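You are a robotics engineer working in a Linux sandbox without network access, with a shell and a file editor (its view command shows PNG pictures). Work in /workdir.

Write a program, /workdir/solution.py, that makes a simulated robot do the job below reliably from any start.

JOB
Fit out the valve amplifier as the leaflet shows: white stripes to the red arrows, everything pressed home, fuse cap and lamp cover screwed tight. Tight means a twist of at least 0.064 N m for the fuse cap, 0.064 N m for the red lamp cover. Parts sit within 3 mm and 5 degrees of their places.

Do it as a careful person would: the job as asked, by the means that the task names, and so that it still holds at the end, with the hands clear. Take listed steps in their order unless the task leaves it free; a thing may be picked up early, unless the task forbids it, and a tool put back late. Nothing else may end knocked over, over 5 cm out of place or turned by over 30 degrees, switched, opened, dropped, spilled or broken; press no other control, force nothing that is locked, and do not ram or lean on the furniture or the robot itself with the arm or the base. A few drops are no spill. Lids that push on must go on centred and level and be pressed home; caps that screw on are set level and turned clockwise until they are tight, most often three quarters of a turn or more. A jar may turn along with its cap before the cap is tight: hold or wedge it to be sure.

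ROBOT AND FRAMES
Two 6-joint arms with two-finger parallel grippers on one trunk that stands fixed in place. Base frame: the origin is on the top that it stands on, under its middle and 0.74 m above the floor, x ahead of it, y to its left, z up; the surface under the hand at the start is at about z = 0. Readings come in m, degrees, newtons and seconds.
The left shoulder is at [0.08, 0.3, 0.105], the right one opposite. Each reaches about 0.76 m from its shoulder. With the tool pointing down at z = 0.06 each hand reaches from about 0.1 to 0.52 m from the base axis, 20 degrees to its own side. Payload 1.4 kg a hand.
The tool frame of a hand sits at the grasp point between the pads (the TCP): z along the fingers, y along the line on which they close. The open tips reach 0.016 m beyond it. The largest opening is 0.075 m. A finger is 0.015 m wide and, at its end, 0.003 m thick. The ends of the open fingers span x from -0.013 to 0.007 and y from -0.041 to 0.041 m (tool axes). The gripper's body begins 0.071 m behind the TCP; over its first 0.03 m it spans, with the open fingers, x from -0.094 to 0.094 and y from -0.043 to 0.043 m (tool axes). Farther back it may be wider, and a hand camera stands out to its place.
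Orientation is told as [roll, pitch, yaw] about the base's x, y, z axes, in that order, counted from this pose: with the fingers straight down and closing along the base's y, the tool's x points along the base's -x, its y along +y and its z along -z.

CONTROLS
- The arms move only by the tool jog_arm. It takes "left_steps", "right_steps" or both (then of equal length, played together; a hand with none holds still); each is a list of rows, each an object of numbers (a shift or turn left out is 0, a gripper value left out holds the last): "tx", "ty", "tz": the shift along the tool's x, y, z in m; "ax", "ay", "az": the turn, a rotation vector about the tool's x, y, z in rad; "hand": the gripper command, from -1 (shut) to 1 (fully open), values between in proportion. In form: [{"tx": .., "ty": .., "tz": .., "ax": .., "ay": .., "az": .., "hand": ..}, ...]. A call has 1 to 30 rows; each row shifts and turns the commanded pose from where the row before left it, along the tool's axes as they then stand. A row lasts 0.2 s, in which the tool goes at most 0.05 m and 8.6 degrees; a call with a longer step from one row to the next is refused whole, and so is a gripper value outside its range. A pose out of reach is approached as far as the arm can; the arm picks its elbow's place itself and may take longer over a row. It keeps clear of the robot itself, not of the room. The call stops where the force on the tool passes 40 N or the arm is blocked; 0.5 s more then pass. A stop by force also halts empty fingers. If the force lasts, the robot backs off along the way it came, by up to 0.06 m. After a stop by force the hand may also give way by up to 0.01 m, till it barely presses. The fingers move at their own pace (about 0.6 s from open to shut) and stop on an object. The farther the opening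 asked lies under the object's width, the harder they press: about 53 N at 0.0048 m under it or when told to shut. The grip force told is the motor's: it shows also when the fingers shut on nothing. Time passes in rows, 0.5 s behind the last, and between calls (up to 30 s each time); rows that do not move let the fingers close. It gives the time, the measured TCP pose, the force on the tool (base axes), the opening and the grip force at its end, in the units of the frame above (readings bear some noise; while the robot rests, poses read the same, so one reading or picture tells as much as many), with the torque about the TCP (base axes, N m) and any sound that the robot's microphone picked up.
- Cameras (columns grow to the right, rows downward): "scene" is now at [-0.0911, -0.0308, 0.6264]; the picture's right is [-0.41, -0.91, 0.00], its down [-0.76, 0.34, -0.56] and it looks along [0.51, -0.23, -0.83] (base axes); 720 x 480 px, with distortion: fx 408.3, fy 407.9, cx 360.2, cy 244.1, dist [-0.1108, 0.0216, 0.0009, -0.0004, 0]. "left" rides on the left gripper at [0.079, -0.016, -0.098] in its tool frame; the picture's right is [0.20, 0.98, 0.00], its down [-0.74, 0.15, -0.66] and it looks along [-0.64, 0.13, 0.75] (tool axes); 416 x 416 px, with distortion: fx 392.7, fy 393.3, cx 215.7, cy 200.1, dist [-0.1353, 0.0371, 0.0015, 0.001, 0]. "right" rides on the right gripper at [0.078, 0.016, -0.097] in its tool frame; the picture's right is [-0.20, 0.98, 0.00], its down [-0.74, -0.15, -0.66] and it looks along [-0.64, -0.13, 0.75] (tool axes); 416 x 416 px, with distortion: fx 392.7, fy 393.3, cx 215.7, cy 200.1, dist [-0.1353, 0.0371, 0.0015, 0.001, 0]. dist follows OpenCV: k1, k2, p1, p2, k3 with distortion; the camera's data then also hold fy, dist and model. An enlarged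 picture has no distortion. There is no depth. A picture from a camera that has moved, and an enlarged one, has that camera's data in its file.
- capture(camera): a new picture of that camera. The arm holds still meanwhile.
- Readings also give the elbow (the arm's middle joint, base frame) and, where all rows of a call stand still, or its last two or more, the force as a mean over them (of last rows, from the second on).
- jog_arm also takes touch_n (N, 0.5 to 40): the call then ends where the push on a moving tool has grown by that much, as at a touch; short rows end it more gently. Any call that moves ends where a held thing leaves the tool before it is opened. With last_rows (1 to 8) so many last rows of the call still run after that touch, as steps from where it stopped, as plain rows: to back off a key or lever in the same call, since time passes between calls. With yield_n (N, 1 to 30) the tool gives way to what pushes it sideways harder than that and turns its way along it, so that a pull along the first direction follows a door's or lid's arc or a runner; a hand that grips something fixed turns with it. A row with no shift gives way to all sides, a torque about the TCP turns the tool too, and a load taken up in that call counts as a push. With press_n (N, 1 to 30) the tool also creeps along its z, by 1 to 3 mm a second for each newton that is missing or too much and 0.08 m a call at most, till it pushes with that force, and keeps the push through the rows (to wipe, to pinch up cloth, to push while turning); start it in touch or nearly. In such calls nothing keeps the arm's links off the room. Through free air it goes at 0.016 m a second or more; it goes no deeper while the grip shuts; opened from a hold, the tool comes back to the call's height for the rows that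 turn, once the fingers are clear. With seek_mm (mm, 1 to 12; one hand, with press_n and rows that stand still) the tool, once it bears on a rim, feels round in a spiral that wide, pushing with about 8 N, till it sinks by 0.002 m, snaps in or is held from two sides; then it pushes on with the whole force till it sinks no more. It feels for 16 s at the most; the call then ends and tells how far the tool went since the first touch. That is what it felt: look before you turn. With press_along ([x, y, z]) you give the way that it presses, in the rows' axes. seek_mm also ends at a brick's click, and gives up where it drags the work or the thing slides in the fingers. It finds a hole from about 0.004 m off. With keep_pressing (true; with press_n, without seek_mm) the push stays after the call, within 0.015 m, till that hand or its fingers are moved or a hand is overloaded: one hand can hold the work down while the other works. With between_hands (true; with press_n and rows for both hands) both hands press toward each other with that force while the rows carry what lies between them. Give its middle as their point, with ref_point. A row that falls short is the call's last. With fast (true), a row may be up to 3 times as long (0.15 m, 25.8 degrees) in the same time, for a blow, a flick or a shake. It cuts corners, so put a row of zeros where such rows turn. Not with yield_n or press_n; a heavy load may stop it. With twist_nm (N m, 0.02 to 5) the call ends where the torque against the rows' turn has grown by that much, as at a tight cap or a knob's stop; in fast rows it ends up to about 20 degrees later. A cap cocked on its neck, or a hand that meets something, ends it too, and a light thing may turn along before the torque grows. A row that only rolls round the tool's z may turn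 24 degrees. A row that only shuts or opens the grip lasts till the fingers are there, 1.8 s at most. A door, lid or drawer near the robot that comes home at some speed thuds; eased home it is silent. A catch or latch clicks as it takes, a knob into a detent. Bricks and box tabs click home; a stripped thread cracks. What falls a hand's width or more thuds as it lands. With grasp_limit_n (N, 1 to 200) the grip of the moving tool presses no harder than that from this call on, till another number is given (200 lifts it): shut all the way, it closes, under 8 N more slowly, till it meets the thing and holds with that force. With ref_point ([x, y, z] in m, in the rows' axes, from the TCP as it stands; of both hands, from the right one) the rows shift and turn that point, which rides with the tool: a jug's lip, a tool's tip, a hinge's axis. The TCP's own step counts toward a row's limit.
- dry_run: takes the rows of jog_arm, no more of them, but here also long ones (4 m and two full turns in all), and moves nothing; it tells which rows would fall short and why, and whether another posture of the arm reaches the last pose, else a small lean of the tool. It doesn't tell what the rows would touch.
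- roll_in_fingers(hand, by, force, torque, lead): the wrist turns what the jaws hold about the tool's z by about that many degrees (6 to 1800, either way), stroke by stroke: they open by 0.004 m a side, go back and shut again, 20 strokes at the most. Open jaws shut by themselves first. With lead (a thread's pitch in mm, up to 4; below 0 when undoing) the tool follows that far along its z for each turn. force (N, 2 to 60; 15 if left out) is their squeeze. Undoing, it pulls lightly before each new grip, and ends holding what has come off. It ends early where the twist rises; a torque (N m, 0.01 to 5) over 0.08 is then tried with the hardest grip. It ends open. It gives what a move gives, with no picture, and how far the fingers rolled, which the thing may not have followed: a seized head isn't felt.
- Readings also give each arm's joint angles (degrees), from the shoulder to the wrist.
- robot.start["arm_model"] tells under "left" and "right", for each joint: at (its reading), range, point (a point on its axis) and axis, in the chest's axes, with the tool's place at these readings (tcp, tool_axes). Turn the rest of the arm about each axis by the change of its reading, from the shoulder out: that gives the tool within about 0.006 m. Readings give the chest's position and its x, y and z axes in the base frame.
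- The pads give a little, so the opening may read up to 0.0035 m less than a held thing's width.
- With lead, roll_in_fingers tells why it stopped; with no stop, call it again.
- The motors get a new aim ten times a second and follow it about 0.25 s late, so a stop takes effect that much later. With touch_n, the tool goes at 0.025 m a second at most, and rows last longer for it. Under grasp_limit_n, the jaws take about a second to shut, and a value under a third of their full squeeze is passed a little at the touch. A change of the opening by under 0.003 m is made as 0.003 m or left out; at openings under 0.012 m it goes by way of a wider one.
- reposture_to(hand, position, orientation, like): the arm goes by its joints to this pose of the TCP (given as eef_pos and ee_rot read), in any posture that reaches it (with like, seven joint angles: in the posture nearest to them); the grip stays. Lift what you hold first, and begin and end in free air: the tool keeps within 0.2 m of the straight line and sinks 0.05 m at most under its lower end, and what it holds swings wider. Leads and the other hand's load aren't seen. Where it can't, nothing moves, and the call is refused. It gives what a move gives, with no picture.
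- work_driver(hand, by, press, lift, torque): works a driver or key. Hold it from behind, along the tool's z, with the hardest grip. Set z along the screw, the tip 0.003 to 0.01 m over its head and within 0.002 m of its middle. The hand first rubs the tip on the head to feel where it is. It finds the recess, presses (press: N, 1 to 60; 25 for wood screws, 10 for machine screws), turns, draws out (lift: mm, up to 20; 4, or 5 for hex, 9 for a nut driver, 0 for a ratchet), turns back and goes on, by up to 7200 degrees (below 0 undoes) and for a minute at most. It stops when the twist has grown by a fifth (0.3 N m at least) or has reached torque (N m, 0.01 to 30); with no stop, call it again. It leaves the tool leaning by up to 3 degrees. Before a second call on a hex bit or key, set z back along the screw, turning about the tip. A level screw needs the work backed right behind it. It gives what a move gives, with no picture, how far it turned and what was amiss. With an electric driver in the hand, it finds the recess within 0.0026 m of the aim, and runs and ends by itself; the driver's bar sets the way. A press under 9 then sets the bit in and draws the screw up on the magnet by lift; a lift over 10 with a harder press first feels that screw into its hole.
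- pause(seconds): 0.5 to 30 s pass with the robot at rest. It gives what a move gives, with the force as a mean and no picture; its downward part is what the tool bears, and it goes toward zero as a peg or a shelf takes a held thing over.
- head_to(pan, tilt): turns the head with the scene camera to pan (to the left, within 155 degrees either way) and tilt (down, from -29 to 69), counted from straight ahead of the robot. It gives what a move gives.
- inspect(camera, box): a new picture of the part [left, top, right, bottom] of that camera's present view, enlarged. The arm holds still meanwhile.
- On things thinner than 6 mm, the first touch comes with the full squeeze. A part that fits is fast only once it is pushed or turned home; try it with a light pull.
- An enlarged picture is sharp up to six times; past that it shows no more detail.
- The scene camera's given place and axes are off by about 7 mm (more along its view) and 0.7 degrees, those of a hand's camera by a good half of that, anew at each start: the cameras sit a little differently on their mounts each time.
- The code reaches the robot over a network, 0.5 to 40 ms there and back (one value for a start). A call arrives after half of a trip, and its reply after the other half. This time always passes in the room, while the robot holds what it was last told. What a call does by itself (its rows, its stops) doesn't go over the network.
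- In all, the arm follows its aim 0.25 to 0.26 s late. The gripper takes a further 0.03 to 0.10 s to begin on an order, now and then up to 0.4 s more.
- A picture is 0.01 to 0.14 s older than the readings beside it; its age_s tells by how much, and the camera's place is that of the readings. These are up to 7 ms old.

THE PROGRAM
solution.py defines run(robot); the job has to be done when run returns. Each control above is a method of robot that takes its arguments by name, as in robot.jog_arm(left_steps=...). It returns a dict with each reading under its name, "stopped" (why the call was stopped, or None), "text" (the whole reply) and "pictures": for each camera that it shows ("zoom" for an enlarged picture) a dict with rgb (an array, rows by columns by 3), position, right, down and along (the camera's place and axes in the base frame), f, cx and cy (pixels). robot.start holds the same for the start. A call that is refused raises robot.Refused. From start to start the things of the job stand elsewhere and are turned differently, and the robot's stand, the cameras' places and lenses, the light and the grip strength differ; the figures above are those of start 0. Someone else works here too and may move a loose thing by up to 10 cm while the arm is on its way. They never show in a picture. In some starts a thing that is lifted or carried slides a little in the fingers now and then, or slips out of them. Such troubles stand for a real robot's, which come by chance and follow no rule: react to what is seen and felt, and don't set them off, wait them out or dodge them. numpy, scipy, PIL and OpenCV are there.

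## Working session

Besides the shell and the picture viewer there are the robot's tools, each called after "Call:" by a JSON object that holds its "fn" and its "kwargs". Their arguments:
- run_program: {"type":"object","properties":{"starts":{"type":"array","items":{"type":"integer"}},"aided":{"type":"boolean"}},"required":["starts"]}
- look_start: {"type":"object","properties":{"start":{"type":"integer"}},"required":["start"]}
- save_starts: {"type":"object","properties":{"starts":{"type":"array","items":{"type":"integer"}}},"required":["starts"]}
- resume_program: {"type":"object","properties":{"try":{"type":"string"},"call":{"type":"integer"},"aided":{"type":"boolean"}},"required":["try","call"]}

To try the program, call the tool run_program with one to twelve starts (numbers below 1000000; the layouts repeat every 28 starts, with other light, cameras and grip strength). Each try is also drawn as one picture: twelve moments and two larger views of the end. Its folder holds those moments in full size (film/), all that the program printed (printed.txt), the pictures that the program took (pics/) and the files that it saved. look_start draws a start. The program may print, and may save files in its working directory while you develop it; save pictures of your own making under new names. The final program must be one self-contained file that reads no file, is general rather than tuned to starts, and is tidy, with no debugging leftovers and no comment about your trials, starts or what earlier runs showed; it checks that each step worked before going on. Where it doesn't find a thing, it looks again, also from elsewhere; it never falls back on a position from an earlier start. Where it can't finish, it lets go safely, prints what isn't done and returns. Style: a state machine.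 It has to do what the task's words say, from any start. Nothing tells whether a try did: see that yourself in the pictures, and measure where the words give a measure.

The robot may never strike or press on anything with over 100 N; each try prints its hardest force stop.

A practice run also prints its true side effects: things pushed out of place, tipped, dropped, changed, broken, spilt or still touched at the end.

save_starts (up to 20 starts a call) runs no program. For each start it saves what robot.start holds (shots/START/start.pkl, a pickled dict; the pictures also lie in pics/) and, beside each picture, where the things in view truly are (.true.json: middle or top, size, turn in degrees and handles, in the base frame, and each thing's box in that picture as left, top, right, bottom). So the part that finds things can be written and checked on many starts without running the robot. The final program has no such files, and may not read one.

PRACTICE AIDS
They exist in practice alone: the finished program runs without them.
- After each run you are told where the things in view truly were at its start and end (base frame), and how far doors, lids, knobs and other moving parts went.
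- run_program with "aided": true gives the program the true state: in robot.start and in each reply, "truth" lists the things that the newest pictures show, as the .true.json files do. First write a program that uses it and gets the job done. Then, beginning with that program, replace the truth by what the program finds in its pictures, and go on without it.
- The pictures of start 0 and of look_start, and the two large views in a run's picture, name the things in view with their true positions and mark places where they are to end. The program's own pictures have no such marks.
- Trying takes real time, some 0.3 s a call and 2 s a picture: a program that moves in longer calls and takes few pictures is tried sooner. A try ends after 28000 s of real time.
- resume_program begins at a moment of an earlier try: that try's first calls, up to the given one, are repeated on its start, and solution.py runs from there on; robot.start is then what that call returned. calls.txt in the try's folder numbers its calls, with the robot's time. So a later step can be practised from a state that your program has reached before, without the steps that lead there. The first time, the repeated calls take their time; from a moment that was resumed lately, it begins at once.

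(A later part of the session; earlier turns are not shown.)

```bash
cd /workdir; cat src/85_hands.py
```

```text
# ----------------------------------------------------------------------------
# Taking parts, putting them down and fitting them
# ----------------------------------------------------------------------------

SCREWING_SQUEEZE, TIGHT_TWIST, MOST_TURNS = 20.0, 0.085, 6
SLANT, LIGHT_PUSH, ENTRY_TRIES = 12 * DEG, 2.0, 5


class Hands:
    """The work of the hand that holds a part."""

    def __init__(self, rig, bench, arms, eyes):
        self.rig, self.bench, self.arms, self.eyes = rig, bench, arms, eyes
        self.opening, self.width = FULL_OPENING, 0.0

    def settle_at(self, tool, speed=0.06, tolerance=0.0015):
        """Glides to a pose and makes up for what the arm stays short of it."""
        rig, side = self.rig, self.arms.side
        lead = rig.lead_toward(side, tool)
        rig.glide(side, tool, speed, lead)
        if np.linalg.norm(rig.tool(side)[:3, 3] - tool[:3, 3]) > tolerance:
            rig.glide(side, tool, speed, np.clip(lead + joints_for(side, tool) - rig.joints(side), -3 * JOINT_LAG, 3 * JOINT_LAG))

    def come_to(self, pick):
        """Brings the open hand from just short of a hold into it."""
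        rig, side = self.rig, pick.side
        self.opening = pick.opening
        if abs(rig.aim[side] - pick.opening) > 0.002:
            rig.set_fingers(side, pick.opening)
        rig.glide(side, shifted(pick.tool, 0.7 * pick.way))
        self.settle_at(pick.tool)

    def take(self, part, pick):
        rig, arms, side = self.rig, self.arms, pick.side
        self.come_to(pick)
        rig.set_fingers(side, 0.0)
        grip, height = pinched(part.kind, inverse(rig.tool(side)) @ part.frame)
        self.width = rig.width(side)
        if not part.kind.radius_at(height) < self.width < pick.opening - 0.003:
            raise Trouble(f"the fingers did not close on the {part.kind.name}")
        arms.held, arms.grip, part.handled = part, grip, True

    def holds(self):
        return self.arms.held is not None and self.rig.width(self.arms.side) > 0.6 * self.width

    def make_sure_of_hold(self):
        if not self.holds():
            raise Trouble(f"the {self.arms.held.kind.name} has slipped out of the fingers")

    def lift(self, straight):
        """Draws the part straight up by so much, or else takes the best way into the clear."""
        rig, side = self.rig, self.arms.side
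        tool = rig.tool(side)
        way = straight * UP if straight else way_off(rig.calibration, self.arms.router(side, self.width), tool, HOVER)[0]
        rig.glide(side, shifted(tool, way), 0.06)
        self.arms.follow()
        self.make_sure_of_hold()

    def let_go(self):
        rig, arms, part = self.rig, self.arms, self.arms.held
        rig.ease(arms.side)
        rig.set_fingers(arms.side, self.opening)
        arms.held = None
        self.back_off(part)

    def back_off(self, part):
        rig, side = self.rig, self.arms.side
        tool = rig.tool(side)
        way, _ = way_from(rig.calibration, self.bench, part, side, self.opening, tool)
        rig.glide(side, shifted(tool, way))

    def put_back(self, pick):
        """Returns what the hand holds to where it was taken."""
        self.settle_at(pick.tool, 0.04, 0.004)
        self.arms.follow()
        self.let_go()

    def lookouts(self, place, frame):
        """Tool poses from which to aim at a place: right over it, or first drawn back if the part would hide it."""
        arms, calibration = self.arms, self.rig.calibration
        over = shifted(frame, place.lift * UP) @ inverse(arms.grip)
        if isinstance(place, (Hole, Seat)) and over[2, 0] > 0.45:
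            tools = shifted(over, np.array([[0.0], [0.02]]) * UP - (0.026 + arms.held.kind.radius) * unit(over[:3, 0] * (1, 1, 0)))
            yield from tools[room_for(calibration, arms.router(arms.side, self.width), tools) > 0.005][:1]
        yield over

    def aim(self, place, frame, level=None):
        """Looks at the held part and its place; returns the pose in which it is to end there."""
        bench, part, foot = self.bench, self.arms.held, frame[:3, 3]
        self.make_sure_of_hold()
        if isinstance(place, Rest):
            sight = self.eyes.look_in_hand(level=level)
            if isinstance(place, Hole):
                bench.rack = fit_rack(sight, bench.rack, 0.008)[0]
                foot = bench.hole_near(foot)
        else:
            post = np.array([*foot[:2], DECK_Z])
            sight = self.eyes.look_in_hand(post + 0.01 * np.vstack([circle(4), 2.5 * UP]), level)
            if place.holder:
                foot = foot + self.eyes.find_holder(sight, place.holder, post) - post
        keyed = isinstance(place, Seat) and part.kind.stripe
        return along_axis(frame[:3, 2], foot, (frame if keyed else part.frame)[:3, 0])

    def line_up(self, place, frame):
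        """Moves the part until it shows right over its place; returns the pose in which it is to end."""
        rig, arms = self.rig, self.arms
        for _ in range(3):
            frame = self.aim(place, frame)
            column = shifted(frame @ inverse(arms.grip), np.linspace(place.lift, 0, 4)[:, None] * UP)
            step = step_between(rig.tool(arms.side), column[0])
            room = room_for(rig.calibration, empty_hand(arms.side, self.width, self.bench.obstacles([arms.held])), column)
            if room.min() < 0 or np.linalg.norm(step[3:]) > 30 * DEG:
                raise Trouble(f"the {arms.held.kind.name} sits too differently in the fingers")
            if np.linalg.norm(step[:3]) < 0.005 and np.linalg.norm(step[3:]) < 5 * DEG:
                break
            rig.glide(arms.side, column[0], lead=rig.lead_toward(arms.side, column[0]))
        return frame

    def lower_in(self, place, frame):
        """Lowers the part straight toward its pose, stirring it where it is held up; returns whether it has got past the rim."""
        rig, arms, level = self.rig, self.arms, frame[2, 3]
        above, past = shifted(frame, (place.rim + 0.004 - level) * UP) @ inverse(arms.grip), place.rim - min(0.4 * (place.rim - level), 0.005)
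        descent = Descent(rig, arms.side, arms.grip[:3, 3], above)
        descent.hover_at(above, place.play / 2)
        height = descent.feel_down(place.rim, level)
        for radius in (0.0015 + place.play, 0.0015 + 2 * place.play):
            if height > past:
                height = self.stir(frame, height, radius)
        return height < past

    def stir(self, frame, height, radius):
        """Draws the foot round in a circle under a light push, and follows it down if it drops; returns how high it then is."""
        rig, side, foot = self.rig, self.arms.side, self.arms.grip[:3, 3]
        middle = shifted(frame, (height - frame[2, 3]) * UP) @ inverse(self.arms.grip)
        ways = circle(8)[np.arange(11) % 8]
        rig.jog(side, [bent(side, joints_for(side, shifted(middle, radius * way)), foot, LIGHT_PUSH * (0.7 * np.cross(UP, way) - 2 * UP))
                       for way in [*ways, 0 * UP]])
        lower = rig.push(side, foot, 3 * LIGHT_PUSH)
        if lower < height - 0.002:
            rig.glide(side, shifted(rig.tool(side), np.clip(frame[2, 3] - lower - 0.001, -0.012, -0.002) * UP), 0.025)
        return apply(rig.tool(side), foot)[2]

    def slanted(self, place, frame, way, tilt, along, height):
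        """The tool's pose with the part leaning by a share of the slant, and its foot so far along a way and so high."""
        turn = Rotation.from_rotvec(tilt * np.copysign(SLANT, place.slide) * np.cross(UP, way)).as_matrix()
        return pose(turn @ frame[:3, :3], np.append(frame[:2, 3], height) + along * way) @ inverse(self.arms.grip)

    def slides(self, place, frame):
        """The ways along which the arm has room to slide the part in."""
        arms, reach = self.arms, abs(place.slide)
        ahead = unit(np.cross(self.rig.tool(arms.side)[:3, 1], UP))
        router = empty_hand(arms.side, self.width, self.bench.obstacles([arms.held]))
        ways = [ahead, -ahead, np.cross(UP, ahead), np.cross(ahead, UP)] if reach else []
        return [way for way in ways if room_for(self.rig.calibration, router, np.array(
            [self.slanted(place, frame, way, 1, along, place.rim + up) for along, up in ((-reach, 0.01), (reach / 2, -0.003))])).min() > 0.002]

    def slide_in(self, place, frame, way):
        """Draws the leaning part over the rim until its edge catches in the hole, and rights it; returns whether it is in."""
        rig, side, foot, reach = self.rig, self.arms.side, self.arms.grip[:3, 3], abs(place.slide)

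        def posture(tilt, along, height, force=0 * UP):
            return bent(side, joints_for(side, self.slanted(place, frame, way, tilt, along * reach, height)), foot, force)

        top = place.rim + 0.003 + 1.5 * reach * np.sin(SLANT)
        above, near = posture(1, -1, top + 0.005), posture(1, -1, top)
        lead = np.clip(near - above, -JOINT_LAG, JOINT_LAG)
        downward = [near, posture(1, -1, (top + place.rim) / 2), posture(1, -1, place.rim - 0.001),
                    posture(1, -1, place.rim - 0.001, -LIGHT_PUSH / 2 * UP)]
        rig.jog(side, [posture(0.5, -0.5, top + 0.003), above, above, *(downward + lead)])
        touch = min(apply(rig.tool(side), foot)[2], place.rim + 0.002) - 0.001
        rig.jog(side, [posture(1, 1.4 * share - 1, touch, LIGHT_PUSH * (share * way - UP)) for share in (0.25, 0.5, 0.75, 1)]
                + [posture(tilt, 0.4, touch - 0.002 * (1 - tilt), LIGHT_PUSH * (way - UP)) for tilt in (0.75, 0.5, 0.25, 0, 0)])
        height = rig.push(side, foot, 2 * LIGHT_PUSH)
        if height > max(touch - 0.0028, place.rim - 0.005):
            return False
        rig.glide(side, shifted(rig.tool(side), min(frame[2, 3] - height - 0.001, -0.002) * UP), 0.025)
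        return apply(rig.tool(side), foot)[2] < max(touch - 0.0055, frame[2, 3] + 0.003)

    def feed_in(self, place, frame):
        """Gets the part past the rim of its place in light touches, with a new look after each miss."""
        for attempt in range(ENTRY_TRIES):
            ways = self.slides(place, frame)
            if self.slide_in(place, frame, ways[attempt % len(ways)]) if ways else self.lower_in(place, frame):
                return
            frame = self.aim(place, frame, place.rim)
        raise Trouble(f"the {self.arms.held.kind.name} does not go in")

    def put_down(self, rest, frame):
        arms, part = self.arms, self.arms.held
        if isinstance(rest, Hole):
            frame = self.line_up(rest, frame)
            self.feed_in(rest, frame)
        else:
            try:
                frame = self.line_up(rest, frame)
            except Mistaken:
                part.handled = part.oriented = False
            self.settle_at(shifted(frame, -0.0015 * UP) @ inverse(arms.grip), 0.04, 0.004)
        self.make_sure_of_hold()
        arms.follow()
        part.move_to(frame[:3, 3], frame[:3, 2])
        part.examined = part.handled and frame[2, 2] > 0.99
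        self.let_go()

    def press_home(self, seat):
        """Pushes ever harder until the part snaps in, if it is one that does, or else has come down to its level."""
        rig, arms, snaps = self.rig, self.arms, seat.push > 10
        for force in (9, 18, seat.push, seat.push + 4, seat.push + 8) if snaps else (seat.push, 2 * seat.push):
            if "snap" in rig.heard if snaps else apply(rig.tool(arms.side), arms.grip[:3, 3])[2] < seat.level + 0.002:
                return
            rig.push(arms.side, arms.grip[:3, 3], force)
            self.make_sure_of_hold()
        arms.follow()
        if "snap" not in rig.heard if snaps else arms.held.frame[2, 3] > seat.level + 0.004:
            raise Trouble(f"the {arms.held.kind.name} does not go home")

    def insert(self, seat, frame):
        part = self.arms.held
        frame = self.line_up(seat, frame)
        if part.kind.stripe and not part.stripe_seen:
            raise Trouble(f"the stripe of the {part.kind.name} does not show")
        self.rig.heard = ""
        self.feed_in(seat, frame)
        self.press_home(seat)
        return frame

    def screw_tight(self, part, pick, arc):
        """Turns a cap clockwise in strokes along an arc of tool poses, until it holds a twist in two strokes running.

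        The twist is what the torque drops by when the fingers open; the rest is the joints' friction.
        """
        rig, side = self.rig, pick.side
        ahead, back = joints_for(side, shifted(arc, -0.003 * UP)), joints_for(side, arc)
        self.come_to(pick)
        turned, frictions, twists = 0.0, [], [0.0]
        while turned < MOST_TURNS * 2 * np.pi:
            rig.set_fingers(side, 0.0, SCREWING_SQUEEZE)
            if not part.kind.radius < rig.width(side) < pick.opening - 0.003:
                raise Trouble(f"the fingers did not close on the {part.kind.name}")
            for rows in np.array_split(np.arange(len(arc))[::-2][::-1], 1 + len(arc) // 12):
                rig.jog(side, ahead[rows], fast=True)
                torque = rig.twist(side)
                if frictions and torque - np.median(frictions) > TIGHT_TWIST:
                    break
            rig.set_fingers(side, pick.opening)
            frictions.append(rig.twist(side))
            twists.append(torque - np.median(frictions))
            turned += rows[-1] * ARC_STEP
            if min(twists[-2:]) > TIGHT_TWIST:
                return self.back_off(part)
            rig.jog(side, np.concatenate([back[rows[-1]::-3], back[[0, 0]]]), fast=True)
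        raise Trouble(f"the {part.kind.name} does not get tight")
```

```bash
cd /workdir; cat src/90_job.py; cat dev/wrap.py dev/w_all.py dev/w_sub.py
```

```text
# ----------------------------------------------------------------------------
# The job
# ----------------------------------------------------------------------------

MOST_SETBACKS, MOST_SETBACKS_OF_SEAT, MOST_LEGS = 40, 8, 90


class State(enum.Enum):
    """Each state is worked by the job's method of that name, which returns the next state."""

    PREPARE = "prepare"
    SURVEY = "survey"
    SEARCH = "search"
    CHOOSE = "choose"
    APPROACH = "approach"
    GRASP = "grasp"
    CARRY = "carry"
    SET_DOWN = "set_down"
    INSERT = "insert"
    FASTEN = "fasten"
    CONFIRM = "confirm"
    RECOVER = "recover"
    FINISH = "finish"
    DONE = "done"


class Job:
    def __init__(self, robot):
        self.rig, self.seats = Rig(robot), leaflet_seats()
        self.bench = self.arms = self.eyes = self.hands = None
        self.seat = self.plan = self.pick = self.place = self.frame = self.goal = None
        self.may_seat = self.may_rack = self.calibrated = False
        self.failed_in = None
        self.setbacks = self.legs = 0

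    def run(self):
        state = State.PREPARE
        while state is not State.DONE:
            try:
                state = getattr(self, state.value)()
            except Trouble as trouble:
                print(f"{state.value}: {trouble}")
                self.setbacks += 1
                self.failed_in = self.failed_in if state is State.RECOVER else state
                state = State.RECOVER if self.setbacks < MOST_SETBACKS else State.FINISH

    @property
    def part(self):
        return self.plan.part

    def future_solids(self, seats):
        return [solid for seat in seats if not seat.done for solid in Part(seat.kind, seat.frame(self.bench.chassis)).solids()]

    def plan_for(self, part, seat):
        return Plan(self.rig.calibration, self.bench, part, [seat], self.future_solids(self.seats))

    # Getting to know the bench

    def prepare(self):
        rig = self.rig
        place = find_chassis(rig.lenses["scene"])
        for y in (0.0, -0.3, 0.3):
            place = place or find_chassis(rig.turn_head(np.array([0.35, y, 0.0])))
        if place is None:
            print("The chassis is nowhere to be seen.")
            return State.FINISH
        rig.calibration.place_chassis(*place)
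        self.bench = Bench(rig.calibration.chassis)
        self.arms = Arms(rig, self.bench)
        self.eyes = Eyes(rig, self.bench, self.arms)
        self.hands = Hands(rig, self.bench, self.arms, self.eyes)
        self.arms.park_both()
        self.eyes.calibrate()
        self.calibrated = True
        return State.SURVEY

    def survey(self):
        self.arms.park_both()
        self.eyes.survey()
        return State.SEARCH

    def search(self):
        wanted = any(self.bench.missing(seat.kind) for seat in self.seats if not seat.done)
        return State.SEARCH if wanted and self.eyes.search() else State.CHOOSE

    # Choosing what to do next

    def choose(self):
        open_seats = [seat for seat in self.seats if not seat.done]
        due = [seat for seat in open_seats if seat.step == open_seats[0].step and seat.setbacks < MOST_SETBACKS_OF_SEAT]
        if not due or self.legs > MOST_LEGS:
            return State.FINISH
        self.seat = min(due, key=lambda seat: (seat.part is None, seat.setbacks // 2))
        if self.seat.part:
            return State.FASTEN
        for part in self.bench.loose():
            if part.sure and not part.safe and self.gets_shut_in(part) and self.move_aside(part):
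                return State.APPROACH
        parts = self.bench.loose(self.seat.kind)
        if not parts:
            self.seat.setbacks += 3
            return State.SURVEY
        choices = []
        for part in parts:
            plan = self.plan_for(part, self.seat)
            pick = plan.pick(True, self.rig)
            if pick and pick.cost < HOPELESS:
                choices.append((pick.cost + part.setbacks + 5 * (not part.sure), plan, pick))
        if choices:
            _, self.plan, self.pick = min(choices, key=lambda choice: choice[0])
            self.may_seat = True
            return State.APPROACH
        self.seat.setbacks += 1
        near = [(min(np.linalg.norm(other.middle - part.middle) for part in parts), other) for other in self.bench.loose()]
        for distance, other in sorted(near, key=lambda entry: entry[0]):
            if 0 < distance < 0.12 and self.move_aside(other):
                return State.APPROACH
        return State.CHOOSE

    def gets_shut_in(self, part):
        """Whether the parts that are fitted before this one would leave no good hold on it; it is asked only once."""
        own = [seat for seat in self.seats if seat.kind is part.kind and not seat.done]
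        part.safe = True
        if not own:
            return False
        before = self.future_solids([seat for seat in self.seats if seat.step <= own[0].step and own != [seat]])
        if gaps(before, part.middle[None] + 0.05 * UP, 0.09, floor=False) > 0.05:
            return False
        ways = Reaches(self.rig.calibration, self.bench.obstacles([part]) + before, part, [rest_of(part)[0]], grasps_of(part.kind), 0.3)
        return ways.cost.min(initial=np.inf) > 1.1

    def move_aside(self, part):
        """Plans to bring a part to a good rest before its turn; returns whether that can be done."""
        self.plan = self.plan_for(part, min((seat for seat in self.seats if seat.kind is part.kind), key=lambda seat: seat.done))
        self.may_seat = False
        self.pick = self.plan.pick(False, self.rig)
        return self.pick is not None and self.pick.cost < HOPELESS

    # One leg of a part's way

    def approach(self):
        """Looks at the part from just short of the hold, until the best hold is the one that the hand is at."""
        rig, arms, part = self.rig, self.arms, self.part
        self.legs += 1
        for _ in range(6):
            self.goal = self.pick.side, joints_for(self.pick.side, self.pick.tool)
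            hovers = part.examined and (part.oriented or part.kind is not SHIELD)
            if not hovers:
                self.eyes.examine(part)
                part.setbacks += part.kind is SHIELD and not part.oriented
            else:
                hover = shifted(self.pick.tool, self.pick.way)
                arms.travel(self.pick.side, joints_for(self.pick.side, hover), self.pick.opening)
                self.eyes.check(part)
            self.pick = self.plan.pick(self.may_seat, rig)
            if self.pick is None:
                raise Trouble(f"there is no hold on the {part.kind.name}")
            step = step_between(rig.tool(arms.side), shifted(self.pick.tool, self.pick.way))
            if hovers and self.pick.side == arms.side and np.linalg.norm(step[:3]) < 0.02 and np.linalg.norm(step[3:]) < 20 * DEG:
                return State.GRASP
        raise Trouble(f"no hold on the {part.kind.name} stays good")

    def grasp(self):
        part, hands = self.part, self.hands
        straight = 0.025 * (part.in_rack or part.in_stand)
        self.may_rack = True
        hands.take(part, self.pick)
        hands.lift(straight)
        try:
            self.eyes.look_in_hand()
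        except Mistaken:
            hands.put_back(self.pick)
            part.handled = part.oriented = False
            raise
        return State.CARRY

    def carry(self):
        arms = self.arms
        for self.place, self.frame in itertools.islice(self.plan.puts(arms.side, self.pick.opening, arms.grip, self.may_seat, self.may_rack), 12):
            self.goal = arms.side, joints_for(arms.side, self.frame @ inverse(arms.grip))
            for tool in self.hands.lookouts(self.place, self.frame):
                if arms.can_reach(joints_for(arms.side, tool)):
                    arms.travel(arms.side, joints_for(arms.side, tool))
                    return State.SET_DOWN if isinstance(self.place, Rest) else State.INSERT
        raise Trouble(f"there is no place for the {self.part.kind.name} as it is held")

    def set_down(self):
        self.hands.put_down(self.place, self.frame)
        return State.CHOOSE

    def insert(self):
        self.frame = self.hands.insert(self.seat, self.frame)
        self.part.frame = self.frame
        self.hands.let_go()
        return State.CONFIRM

    def confirm(self):
        part, seat = self.part, self.seat
        frame = self.eyes.find_seated(part)
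        if "snap" not in self.rig.heard and (frame is None or frame[2, 3] > seat.level + 0.005):
            print(f"confirm: the {part.kind.name} does not show in its seat")
        seat.part, seat.done, part.fitted = part, seat.kind not in (CAP, COVER), True
        return State.CHOOSE

    def fasten(self):
        rig, arms, part = self.rig, self.arms, self.seat.part
        hold = turning_hold(rig.calibration, self.bench, part)
        if hold is None:
            raise Trouble(f"there is no room to turn the {part.kind.name}")
        pick, arc = hold
        part.shunned.append((pick.side, joints_for(pick.side, pick.tool)))
        arms.travel(pick.side, joints_for(pick.side, shifted(pick.tool, pick.way)), pick.opening)
        frame = self.eyes.find_seated(part)
        shift = 0 * UP if frame is None else (frame[:3, 3] - part.frame[:3, 3]) * (1, 1, 0)
        pick.tool = shifted(pick.tool, shift)
        self.hands.screw_tight(part, pick, shifted(arc, shift))
        self.eyes.find_seated(part)
        self.seat.done = True
        return State.CHOOSE

    # When something has not worked

    def recover(self):
        rig, arms, hands = self.rig, self.arms, self.hands
        if not self.calibrated:
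            return State.PREPARE if self.setbacks < 3 else State.FINISH
        if self.failed_in in (State.SURVEY, State.SEARCH, State.CHOOSE):
            return State.CHOOSE
        if self.failed_in is State.FASTEN:
            self.seat.setbacks += 1
            rig.set_fingers(arms.side, max(hands.opening, rig.width(arms.side)))
            hands.back_off(self.seat.part)
            return State.CHOOSE
        part = self.part
        if self.goal:
            part.shunned.append(self.goal)
            part.setbacks += 1
            self.seat.setbacks += self.may_seat
        self.goal = None
        if hands.holds():
            if self.failed_in in (State.SET_DOWN, State.INSERT):
                arms.follow()
                hands.lift(max(self.frame[2, 3] + self.place.lift - part.frame[2, 3], 0.002))
                self.may_seat, self.may_rack = False, self.may_rack and self.failed_in is State.INSERT
            self.failed_in = State.CARRY
            return State.CARRY
        if arms.held:
            self.eyes.give_up(arms.held)
            arms.held = None
        if self.failed_in is not State.APPROACH:
            rig.set_fingers(arms.side, hands.opening)
            hands.back_off(part)
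        part.examined = False
        return State.SEARCH

    def finish(self):
        try:
            if self.hands and self.hands.holds():
                self.may_seat = self.may_rack = False
                self.carry()
                self.set_down()
            if self.arms:
                self.arms.park_both()
        except Trouble as trouble:
            print(f"finish: {trouble}")
        for seat in self.seats:
            if not seat.done:
                print(f"Not done: step {seat.step}, a {seat.kind.name}.")
        return State.DONE


def run(robot):
    Job(robot).run()
"""Dev harness: logs states, saves annotated pictures and a record of looks."""
import sys,time,pickle,warnings,traceback,os; sys.path.insert(0,'/workdir/dev'); warnings.simplefilter('ignore')
import sol
from sol import *
np.set_printoptions(precision=1,suppress=True,linewidth=220)
_f=open('log.txt','w'); _t=time.time(); J=[None]; TR=[[]]; TC=[None]; N=[0]; LIMIT=[1500]
def L(*a): print('%4.0f'%(J[0].rig.reply['clock'] if J[0] else 0),*a,file=_f,flush=True)
def extra(r): return ' | '.join(l for l in r['text'].split('\n') if not l.startswith(('left_','right_','chest','head','clock','left joints','right joints','truth')))
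def around(obj,name,after=None,before=None):
    f=getattr(obj,name)
    def g(*a,**k):
        s=before(*a,**k) if before else None
        r=f(*a,**k)
        if after: after(r,s,*a,**k)
        return r
    setattr(obj,name,g)
def ch(p): return apply(inverse(J[0].bench.chassis),p)*1000
def truth_of(part):
    if TC[0] is None or J[0].bench is None: return None
    G=J[0].bench.chassis@inverse(TC[0]); T=[(apply(G,t['centre']),t) for t in TR[0] if t['name']==part.kind.name and 'centre' in t]
    if not T: return None
    c,t=min(T,key=lambda e:np.linalg.norm(e[0]-part.middle)); return c,wrap(t.get('yaw',0)*DEG+heading(G[:3,0])),t.get('tilt')
def vs(part):
    t=truth_of(part)
    return '' if t is None else 'err %s tyaw %.0f/%.0f ttilt %s'%((part.middle-t[0])*1000,t[1]/DEG,heading(part.frame[:3,0 if part.stands else 2])/DEG,t[2])
def line(im,p,pts,col,closed=False):
    px=p.project(pts)
    if px.min()>-3000: cv2.polylines(im,[np.round((px*2+.5)*16).astype(np.int32)],closed,col,1,cv2.LINE_AA,4)
def outline(im,p,kind,frame,col):
    for h in (0,kind.length) if not kind.stripe else (.002,.014,.033,kind.length):
        line(im,p,apply(frame,kind.radius_at(h)*circle(24)+h*UP),col,True)
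    if kind.stripe: line(im,p,apply(frame,[(.0143,0,.012),(.0143,0,.016)]),(0,0,255))
def shot(tag,sight,part,**k):
    N[0]+=1; p=sight.picture; im=cv2.resize(p.rgb[...,::-1].copy(),None,fx=2,fy=2,interpolation=cv2.INTER_CUBIC)
    outline(im,p,part.kind,part.frame,(0,255,0)); cv2.putText(im,'%d %s %s'%(N[0],tag,part.kind.name),(5,22),0,.7,(0,255,255),2)
    os.makedirs('m',exist_ok=True); cv2.imwrite('m/%03d.jpg'%N[0],im); rig=J[0].rig; B=J[0].bench
    d=dict(p.__dict__); d['rgb']=cv2.imencode('.png',p.rgb)[1]
    pickle.dump(dict(tag=tag,pic=d,kind=part.kind.name,frame=part.frame,truth=truth_of(part),gains=J[0].eyes.gains[p.camera],joints={s:rig.joints(s) for s in SIDES},width={s:rig.width(s) for s in SIDES},
      chassis=B.chassis,rack=B.rack,tray=B.tray,leaflet=B.leaflet,parts=[(q.kind.name,q.frame,q.quality,q.fitted) for q in B.parts if q is not part],**k),open('m/%03d.pkl'%N[0],'wb'))
    return '#%d'%N[0]
def harness(robot,steps=None,kinds=None):
    job=Job(robot); J[0]=job; rig=job.rig
    if steps:
        for s in job.seats: s.done=s.step not in steps or bool(kinds and s.kind not in kinds)
    FO=lambda side:np.array(rig.reply[side+'_contact_force'])
    def jogged(side,joints,*a,**k): Q['jog']=np.reshape(joints,(-1,6))
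    around(rig,'jog',before=jogged)
    def called(r,s,control,**k):
        if 'truth' in r and control in('capture','inspect'):
            TR[0]=r['truth']
            for t in r['truth']:
                if t['name']=='amplifier chassis': TC[0]=flat_pose(*t['centre'][:2],(t['yaw']+90)*DEG)@pose(place=(-.0045,.002,0))
        if r.get('stopped') or 'heard' in r['text'] or 'out of reach' in r['text']: L('   !',control,extra(r)[:300])
        if 'out of reach' in r['text'] and control=='jog_arm': L('     rows',np.round(Q['jog'][::3]/DEG).astype(int).tolist())
    around(rig,'call',called)
    for st in State:
        if st is State.DONE: continue
        def make(st,f):
            def g():
                t=time.process_time()
                if rig.reply['clock']>LIMIT[0] and st is State.CHOOSE: L('TIME LIMIT'); return State.FINISH
                if rig.reply['clock']>LIMIT[0]+150: raise RuntimeError('time limit')
                try: r=f()
                except Trouble as e: L('TROUBLE in',st.value,':',e); raise
                B=job.bench; x=''
                if st in(State.SURVEY,State.SEARCH): x=str([(k.name,int(B.missing(k))) for k in KINDS if B.missing(k)])+' unseen %d'%len(job.eyes.unseen)
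                if st is State.CHOOSE and r is State.APPROACH: x='=== %s at %s stands %d may_seat %d cost %.1f %s'%(job.part.kind.name,ch(job.part.middle),job.part.stands,job.may_seat,job.pick.cost,job.pick.side)
                if st is State.CARRY: x='-> %s %s'%('SEAT' if isinstance(job.place,Seat) else 'hole' if isinstance(job.place,Hole) else 'stand' if job.frame[2,2]>.8 else 'lay',ch(job.frame[:3,3]))+' toolz %s'%(rig.tool(job.arms.side)[:3,2]*100)
                L(st.value,'cpu %.1f'%(time.process_time()-t),x); return r
            return g
        setattr(job,st.value,make(st,getattr(job,st.value)))
    def refitted(r,s,sight,bench,part,*a):
        if sight.picture.camera!='scene' and job.plan and part is job.part: L('   check',shot('check',sight,part,prior=s),'q %.2f'%r,'moved',(part.frame[:3,3]-s[:3,3])*1000,'stripe',int(part.stripe_seen),'or',int(part.oriented),vs(part))
    around(sol,'refit',refitted,lambda sight,bench,part,*a:part.frame.copy())
    Q={}
    _fs=sol.find_stripe
    def held(r,s,sight,part,tool):
        Q.update(held=r)
        if r<.5*part.kind.least: L('   MISTAKEN',shot('hand',sight,part,prior=part.frame,level=None),'q %.2f'%r,vs(part))
    around(sol,'fit_held',held); around(sol,'find_stripe',lambda r,s,*a:Q.update(stripe=r))
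    around(Eyes,'register',lambda r,s,*a:Q.update(reg=r))
    around(Eyes,'give_up',lambda r,s,e,part:L('   GIVE UP',part.kind.name,ch(part.middle)))
    around(rig.calibration,'take_in_level',lambda r,s,p,point,level:L('   level %.1f'%((point[2]-level)*1000),'->',(apply(r,point)-point)*1000))
    def looked(r,s,eyes,target=None,level=None):
        part=eyes.arms.held; d=step_between(s,eyes.arms.grip)
        L('   inhand',shot('hand',r,part,prior=rig.tool(eyes.arms.side)@s,level=level),'q %.2f'%Q['held'],'reg',Q['reg'],'stripe',int(Q.get('stripe',0)),'d',d[:3]*1000,d[3:]/DEG,'foot',ch(part.frame[:3,3]),vs(part))
    around(Eyes,'look_in_hand',looked,lambda eyes,*a,**k:eyes.arms.grip.copy())
    around(Eyes,'find_holder',lambda r,s,eyes,sight,kind,place:L('   holder',ch(r),'d',(r-place)*1000))
    def racked(r,s,sight,rack,reach):
        if sight.picture.camera!='scene': L('   rack n',r[1],'d',(r[0][:2,3]-rack[:2,3])*1000,'%.1f'%(heading((inverse(rack)@r[0])[:3,0])/DEG))
    around(sol,'fit_rack',racked)
    around(rig,'push',lambda r,s,side,point,force:L('   push',force,'foot',ch(apply(rig.tool(side),point)),'F',FO(side)))
    around(Hands,'take',lambda r,s,h,part,pick:L('   take w %.1f'%(h.width*1000),'miss',step_between(pick.tool,rig.tool(pick.side))[:3]*1000,'F',FO(pick.side),'g',rig.reply[pick.side+'_grasp_force']))
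    around(sol,'fit_near',lambda r,s,sight,*a:Q.update(near=r,sight=sight))
    def confirmed(r,s,eyes,part):
        f,m=Q['near']; x=''; p=Part(part.kind,f.copy())
        if part.kind.stripe: x='stripe %d %.1f'%(_fs(Q['sight'],p),wrap(heading(p.frame[:3,0])-heading(job.bench.chassis[:3,0])-np.pi)/DEG)
        t=truth_of(part)
        if t and part.kind.stripe: x+=' TRUEYAW %.1f'%(wrap(t[1]-heading(job.bench.chassis[:3,0]))/DEG)
        L('   CONFIRM',shot('confirm',Q['sight'],p,prior=part.frame),part.kind.name,'q %.2f'%m,'d',(f[:3,3]-part.frame[:3,3])*1000,'tilt %.1f'%(np.arccos(f[2,2])/DEG),vs(part),x)
    around(Eyes,'find_seated',confirmed)
    foot=lambda:ch(apply(rig.tool(job.arms.side),job.arms.grip[:3,3]))
    around(Hands,'slide_in',lambda r,s,h,place,frame,way:L('   slide',way,'->',r,'foot',foot(),'aim',ch(frame[:3,3])))
    around(Hands,'lower_in',lambda r,s,h,place,frame:L('   lower ->',r,'foot',foot(),'aim',ch(frame[:3,3])))
    around(Hands,'stir',lambda r,s,h,frame,height,radius:L('   stir %.1f from %.1f'%(radius*1000,height*1000),'foot',foot()))
    around(rig,'twist',lambda r,s,side:L('   twist %.2f'%r,'w %.1f'%(rig.width(side)*1000),'z %.1f'%(rig.tool(side)[2,3]*1000),'F',FO(side)))
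    around(rig,'would_reach',lambda r,s,side,tool:r or L('   would not reach',side,own_arm_gaps(side,joints_for(side,tool))*1000))
    return job
def go(job):
    try: job.run()
    except Exception: L(traceback.format_exc()); print('CRASH')
    L('END real %.0f cpu %.0f'%(time.time()-_t,time.process_time()))
import sys; sys.path.insert(0,'/workdir/dev')
from wrap import *
def run(robot):
    sol.MOST_SETBACKS=16; LIMIT[0]=1500
    go(harness(robot))
import sys; sys.path.insert(0,'/workdir/dev')
from wrap import *
def probe(robot):
    rig=Rig(robot); rng=np.random.default_rng(0); B=Bench(flat_pose(.345,-.1,0)); arms=Arms(rig,B); B.obstacles=lambda w=(): trunk_solids(); arms.park_both(); out=[]; own=sol.own_arm_gaps
    for side,st,n in (('right',[0,10,110,60,90,0],170),('left',[75,25,80,65,90,0],60)):
        sol.own_arm_gaps=own; arms.travel(side,np.array(st)*DEG); here=rig.commanded[side]
        sol.own_arm_gaps=lambda s,j:np.ones(len(np.reshape(j,(-1,6))))
        for P in ((.14,-.32,.008),(.11,-.38,0),(.13,-.29,.008),(.13,-.35,.008),(.15,-.28,.008)):
            part=Part(KNOB,pose(place=P)); ts=TightSpot(rig.calibration,trunk_solids()+[box(pose(),(0,-.6,-.1),(.5,0,P[2]))],part,side,PARK)
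            v=rng.uniform(ts.low,ts.high,(40000,7)); room=np.concatenate([ts.rate(x)[1] for x in np.split(v,10)]); v=v[room>.001]
            if not len(v): continue
            T=ts.holds(v)[0]; q=joints_for(side,T); g=own(side,q); o=np.argsort(-g-rng.normal(size=len(g))*.01)[:n]
            for k in o:
                qs=np.linspace(joints_for(side,here),q[k],5)[1:]; ps=tool_pose(side,qs); steps=step_between(np.concatenate([here[None],ps[:-1]]),ps)
                try: r=robot.dry_run(**{side+'_steps':[dict(zip(ROW_KEYS,map(float,s))) for s in steps]})['text']
                except robot.Refused as e: r='REFUSED '+str(e)
                out.append((side,qs,P,r,v[k]))
    pickle.dump(out,open('hard.pkl','wb'))
def run(robot):
    sol.MOST_SETBACKS=12; n=int(os.getcwd().split('start')[-1]); LIMIT[0]=520
    if n==1: return probe(robot)
    go(harness(robot,steps={2:(2,3),9:(4,5),4:(6,7),21:(8,)}[n]))
```

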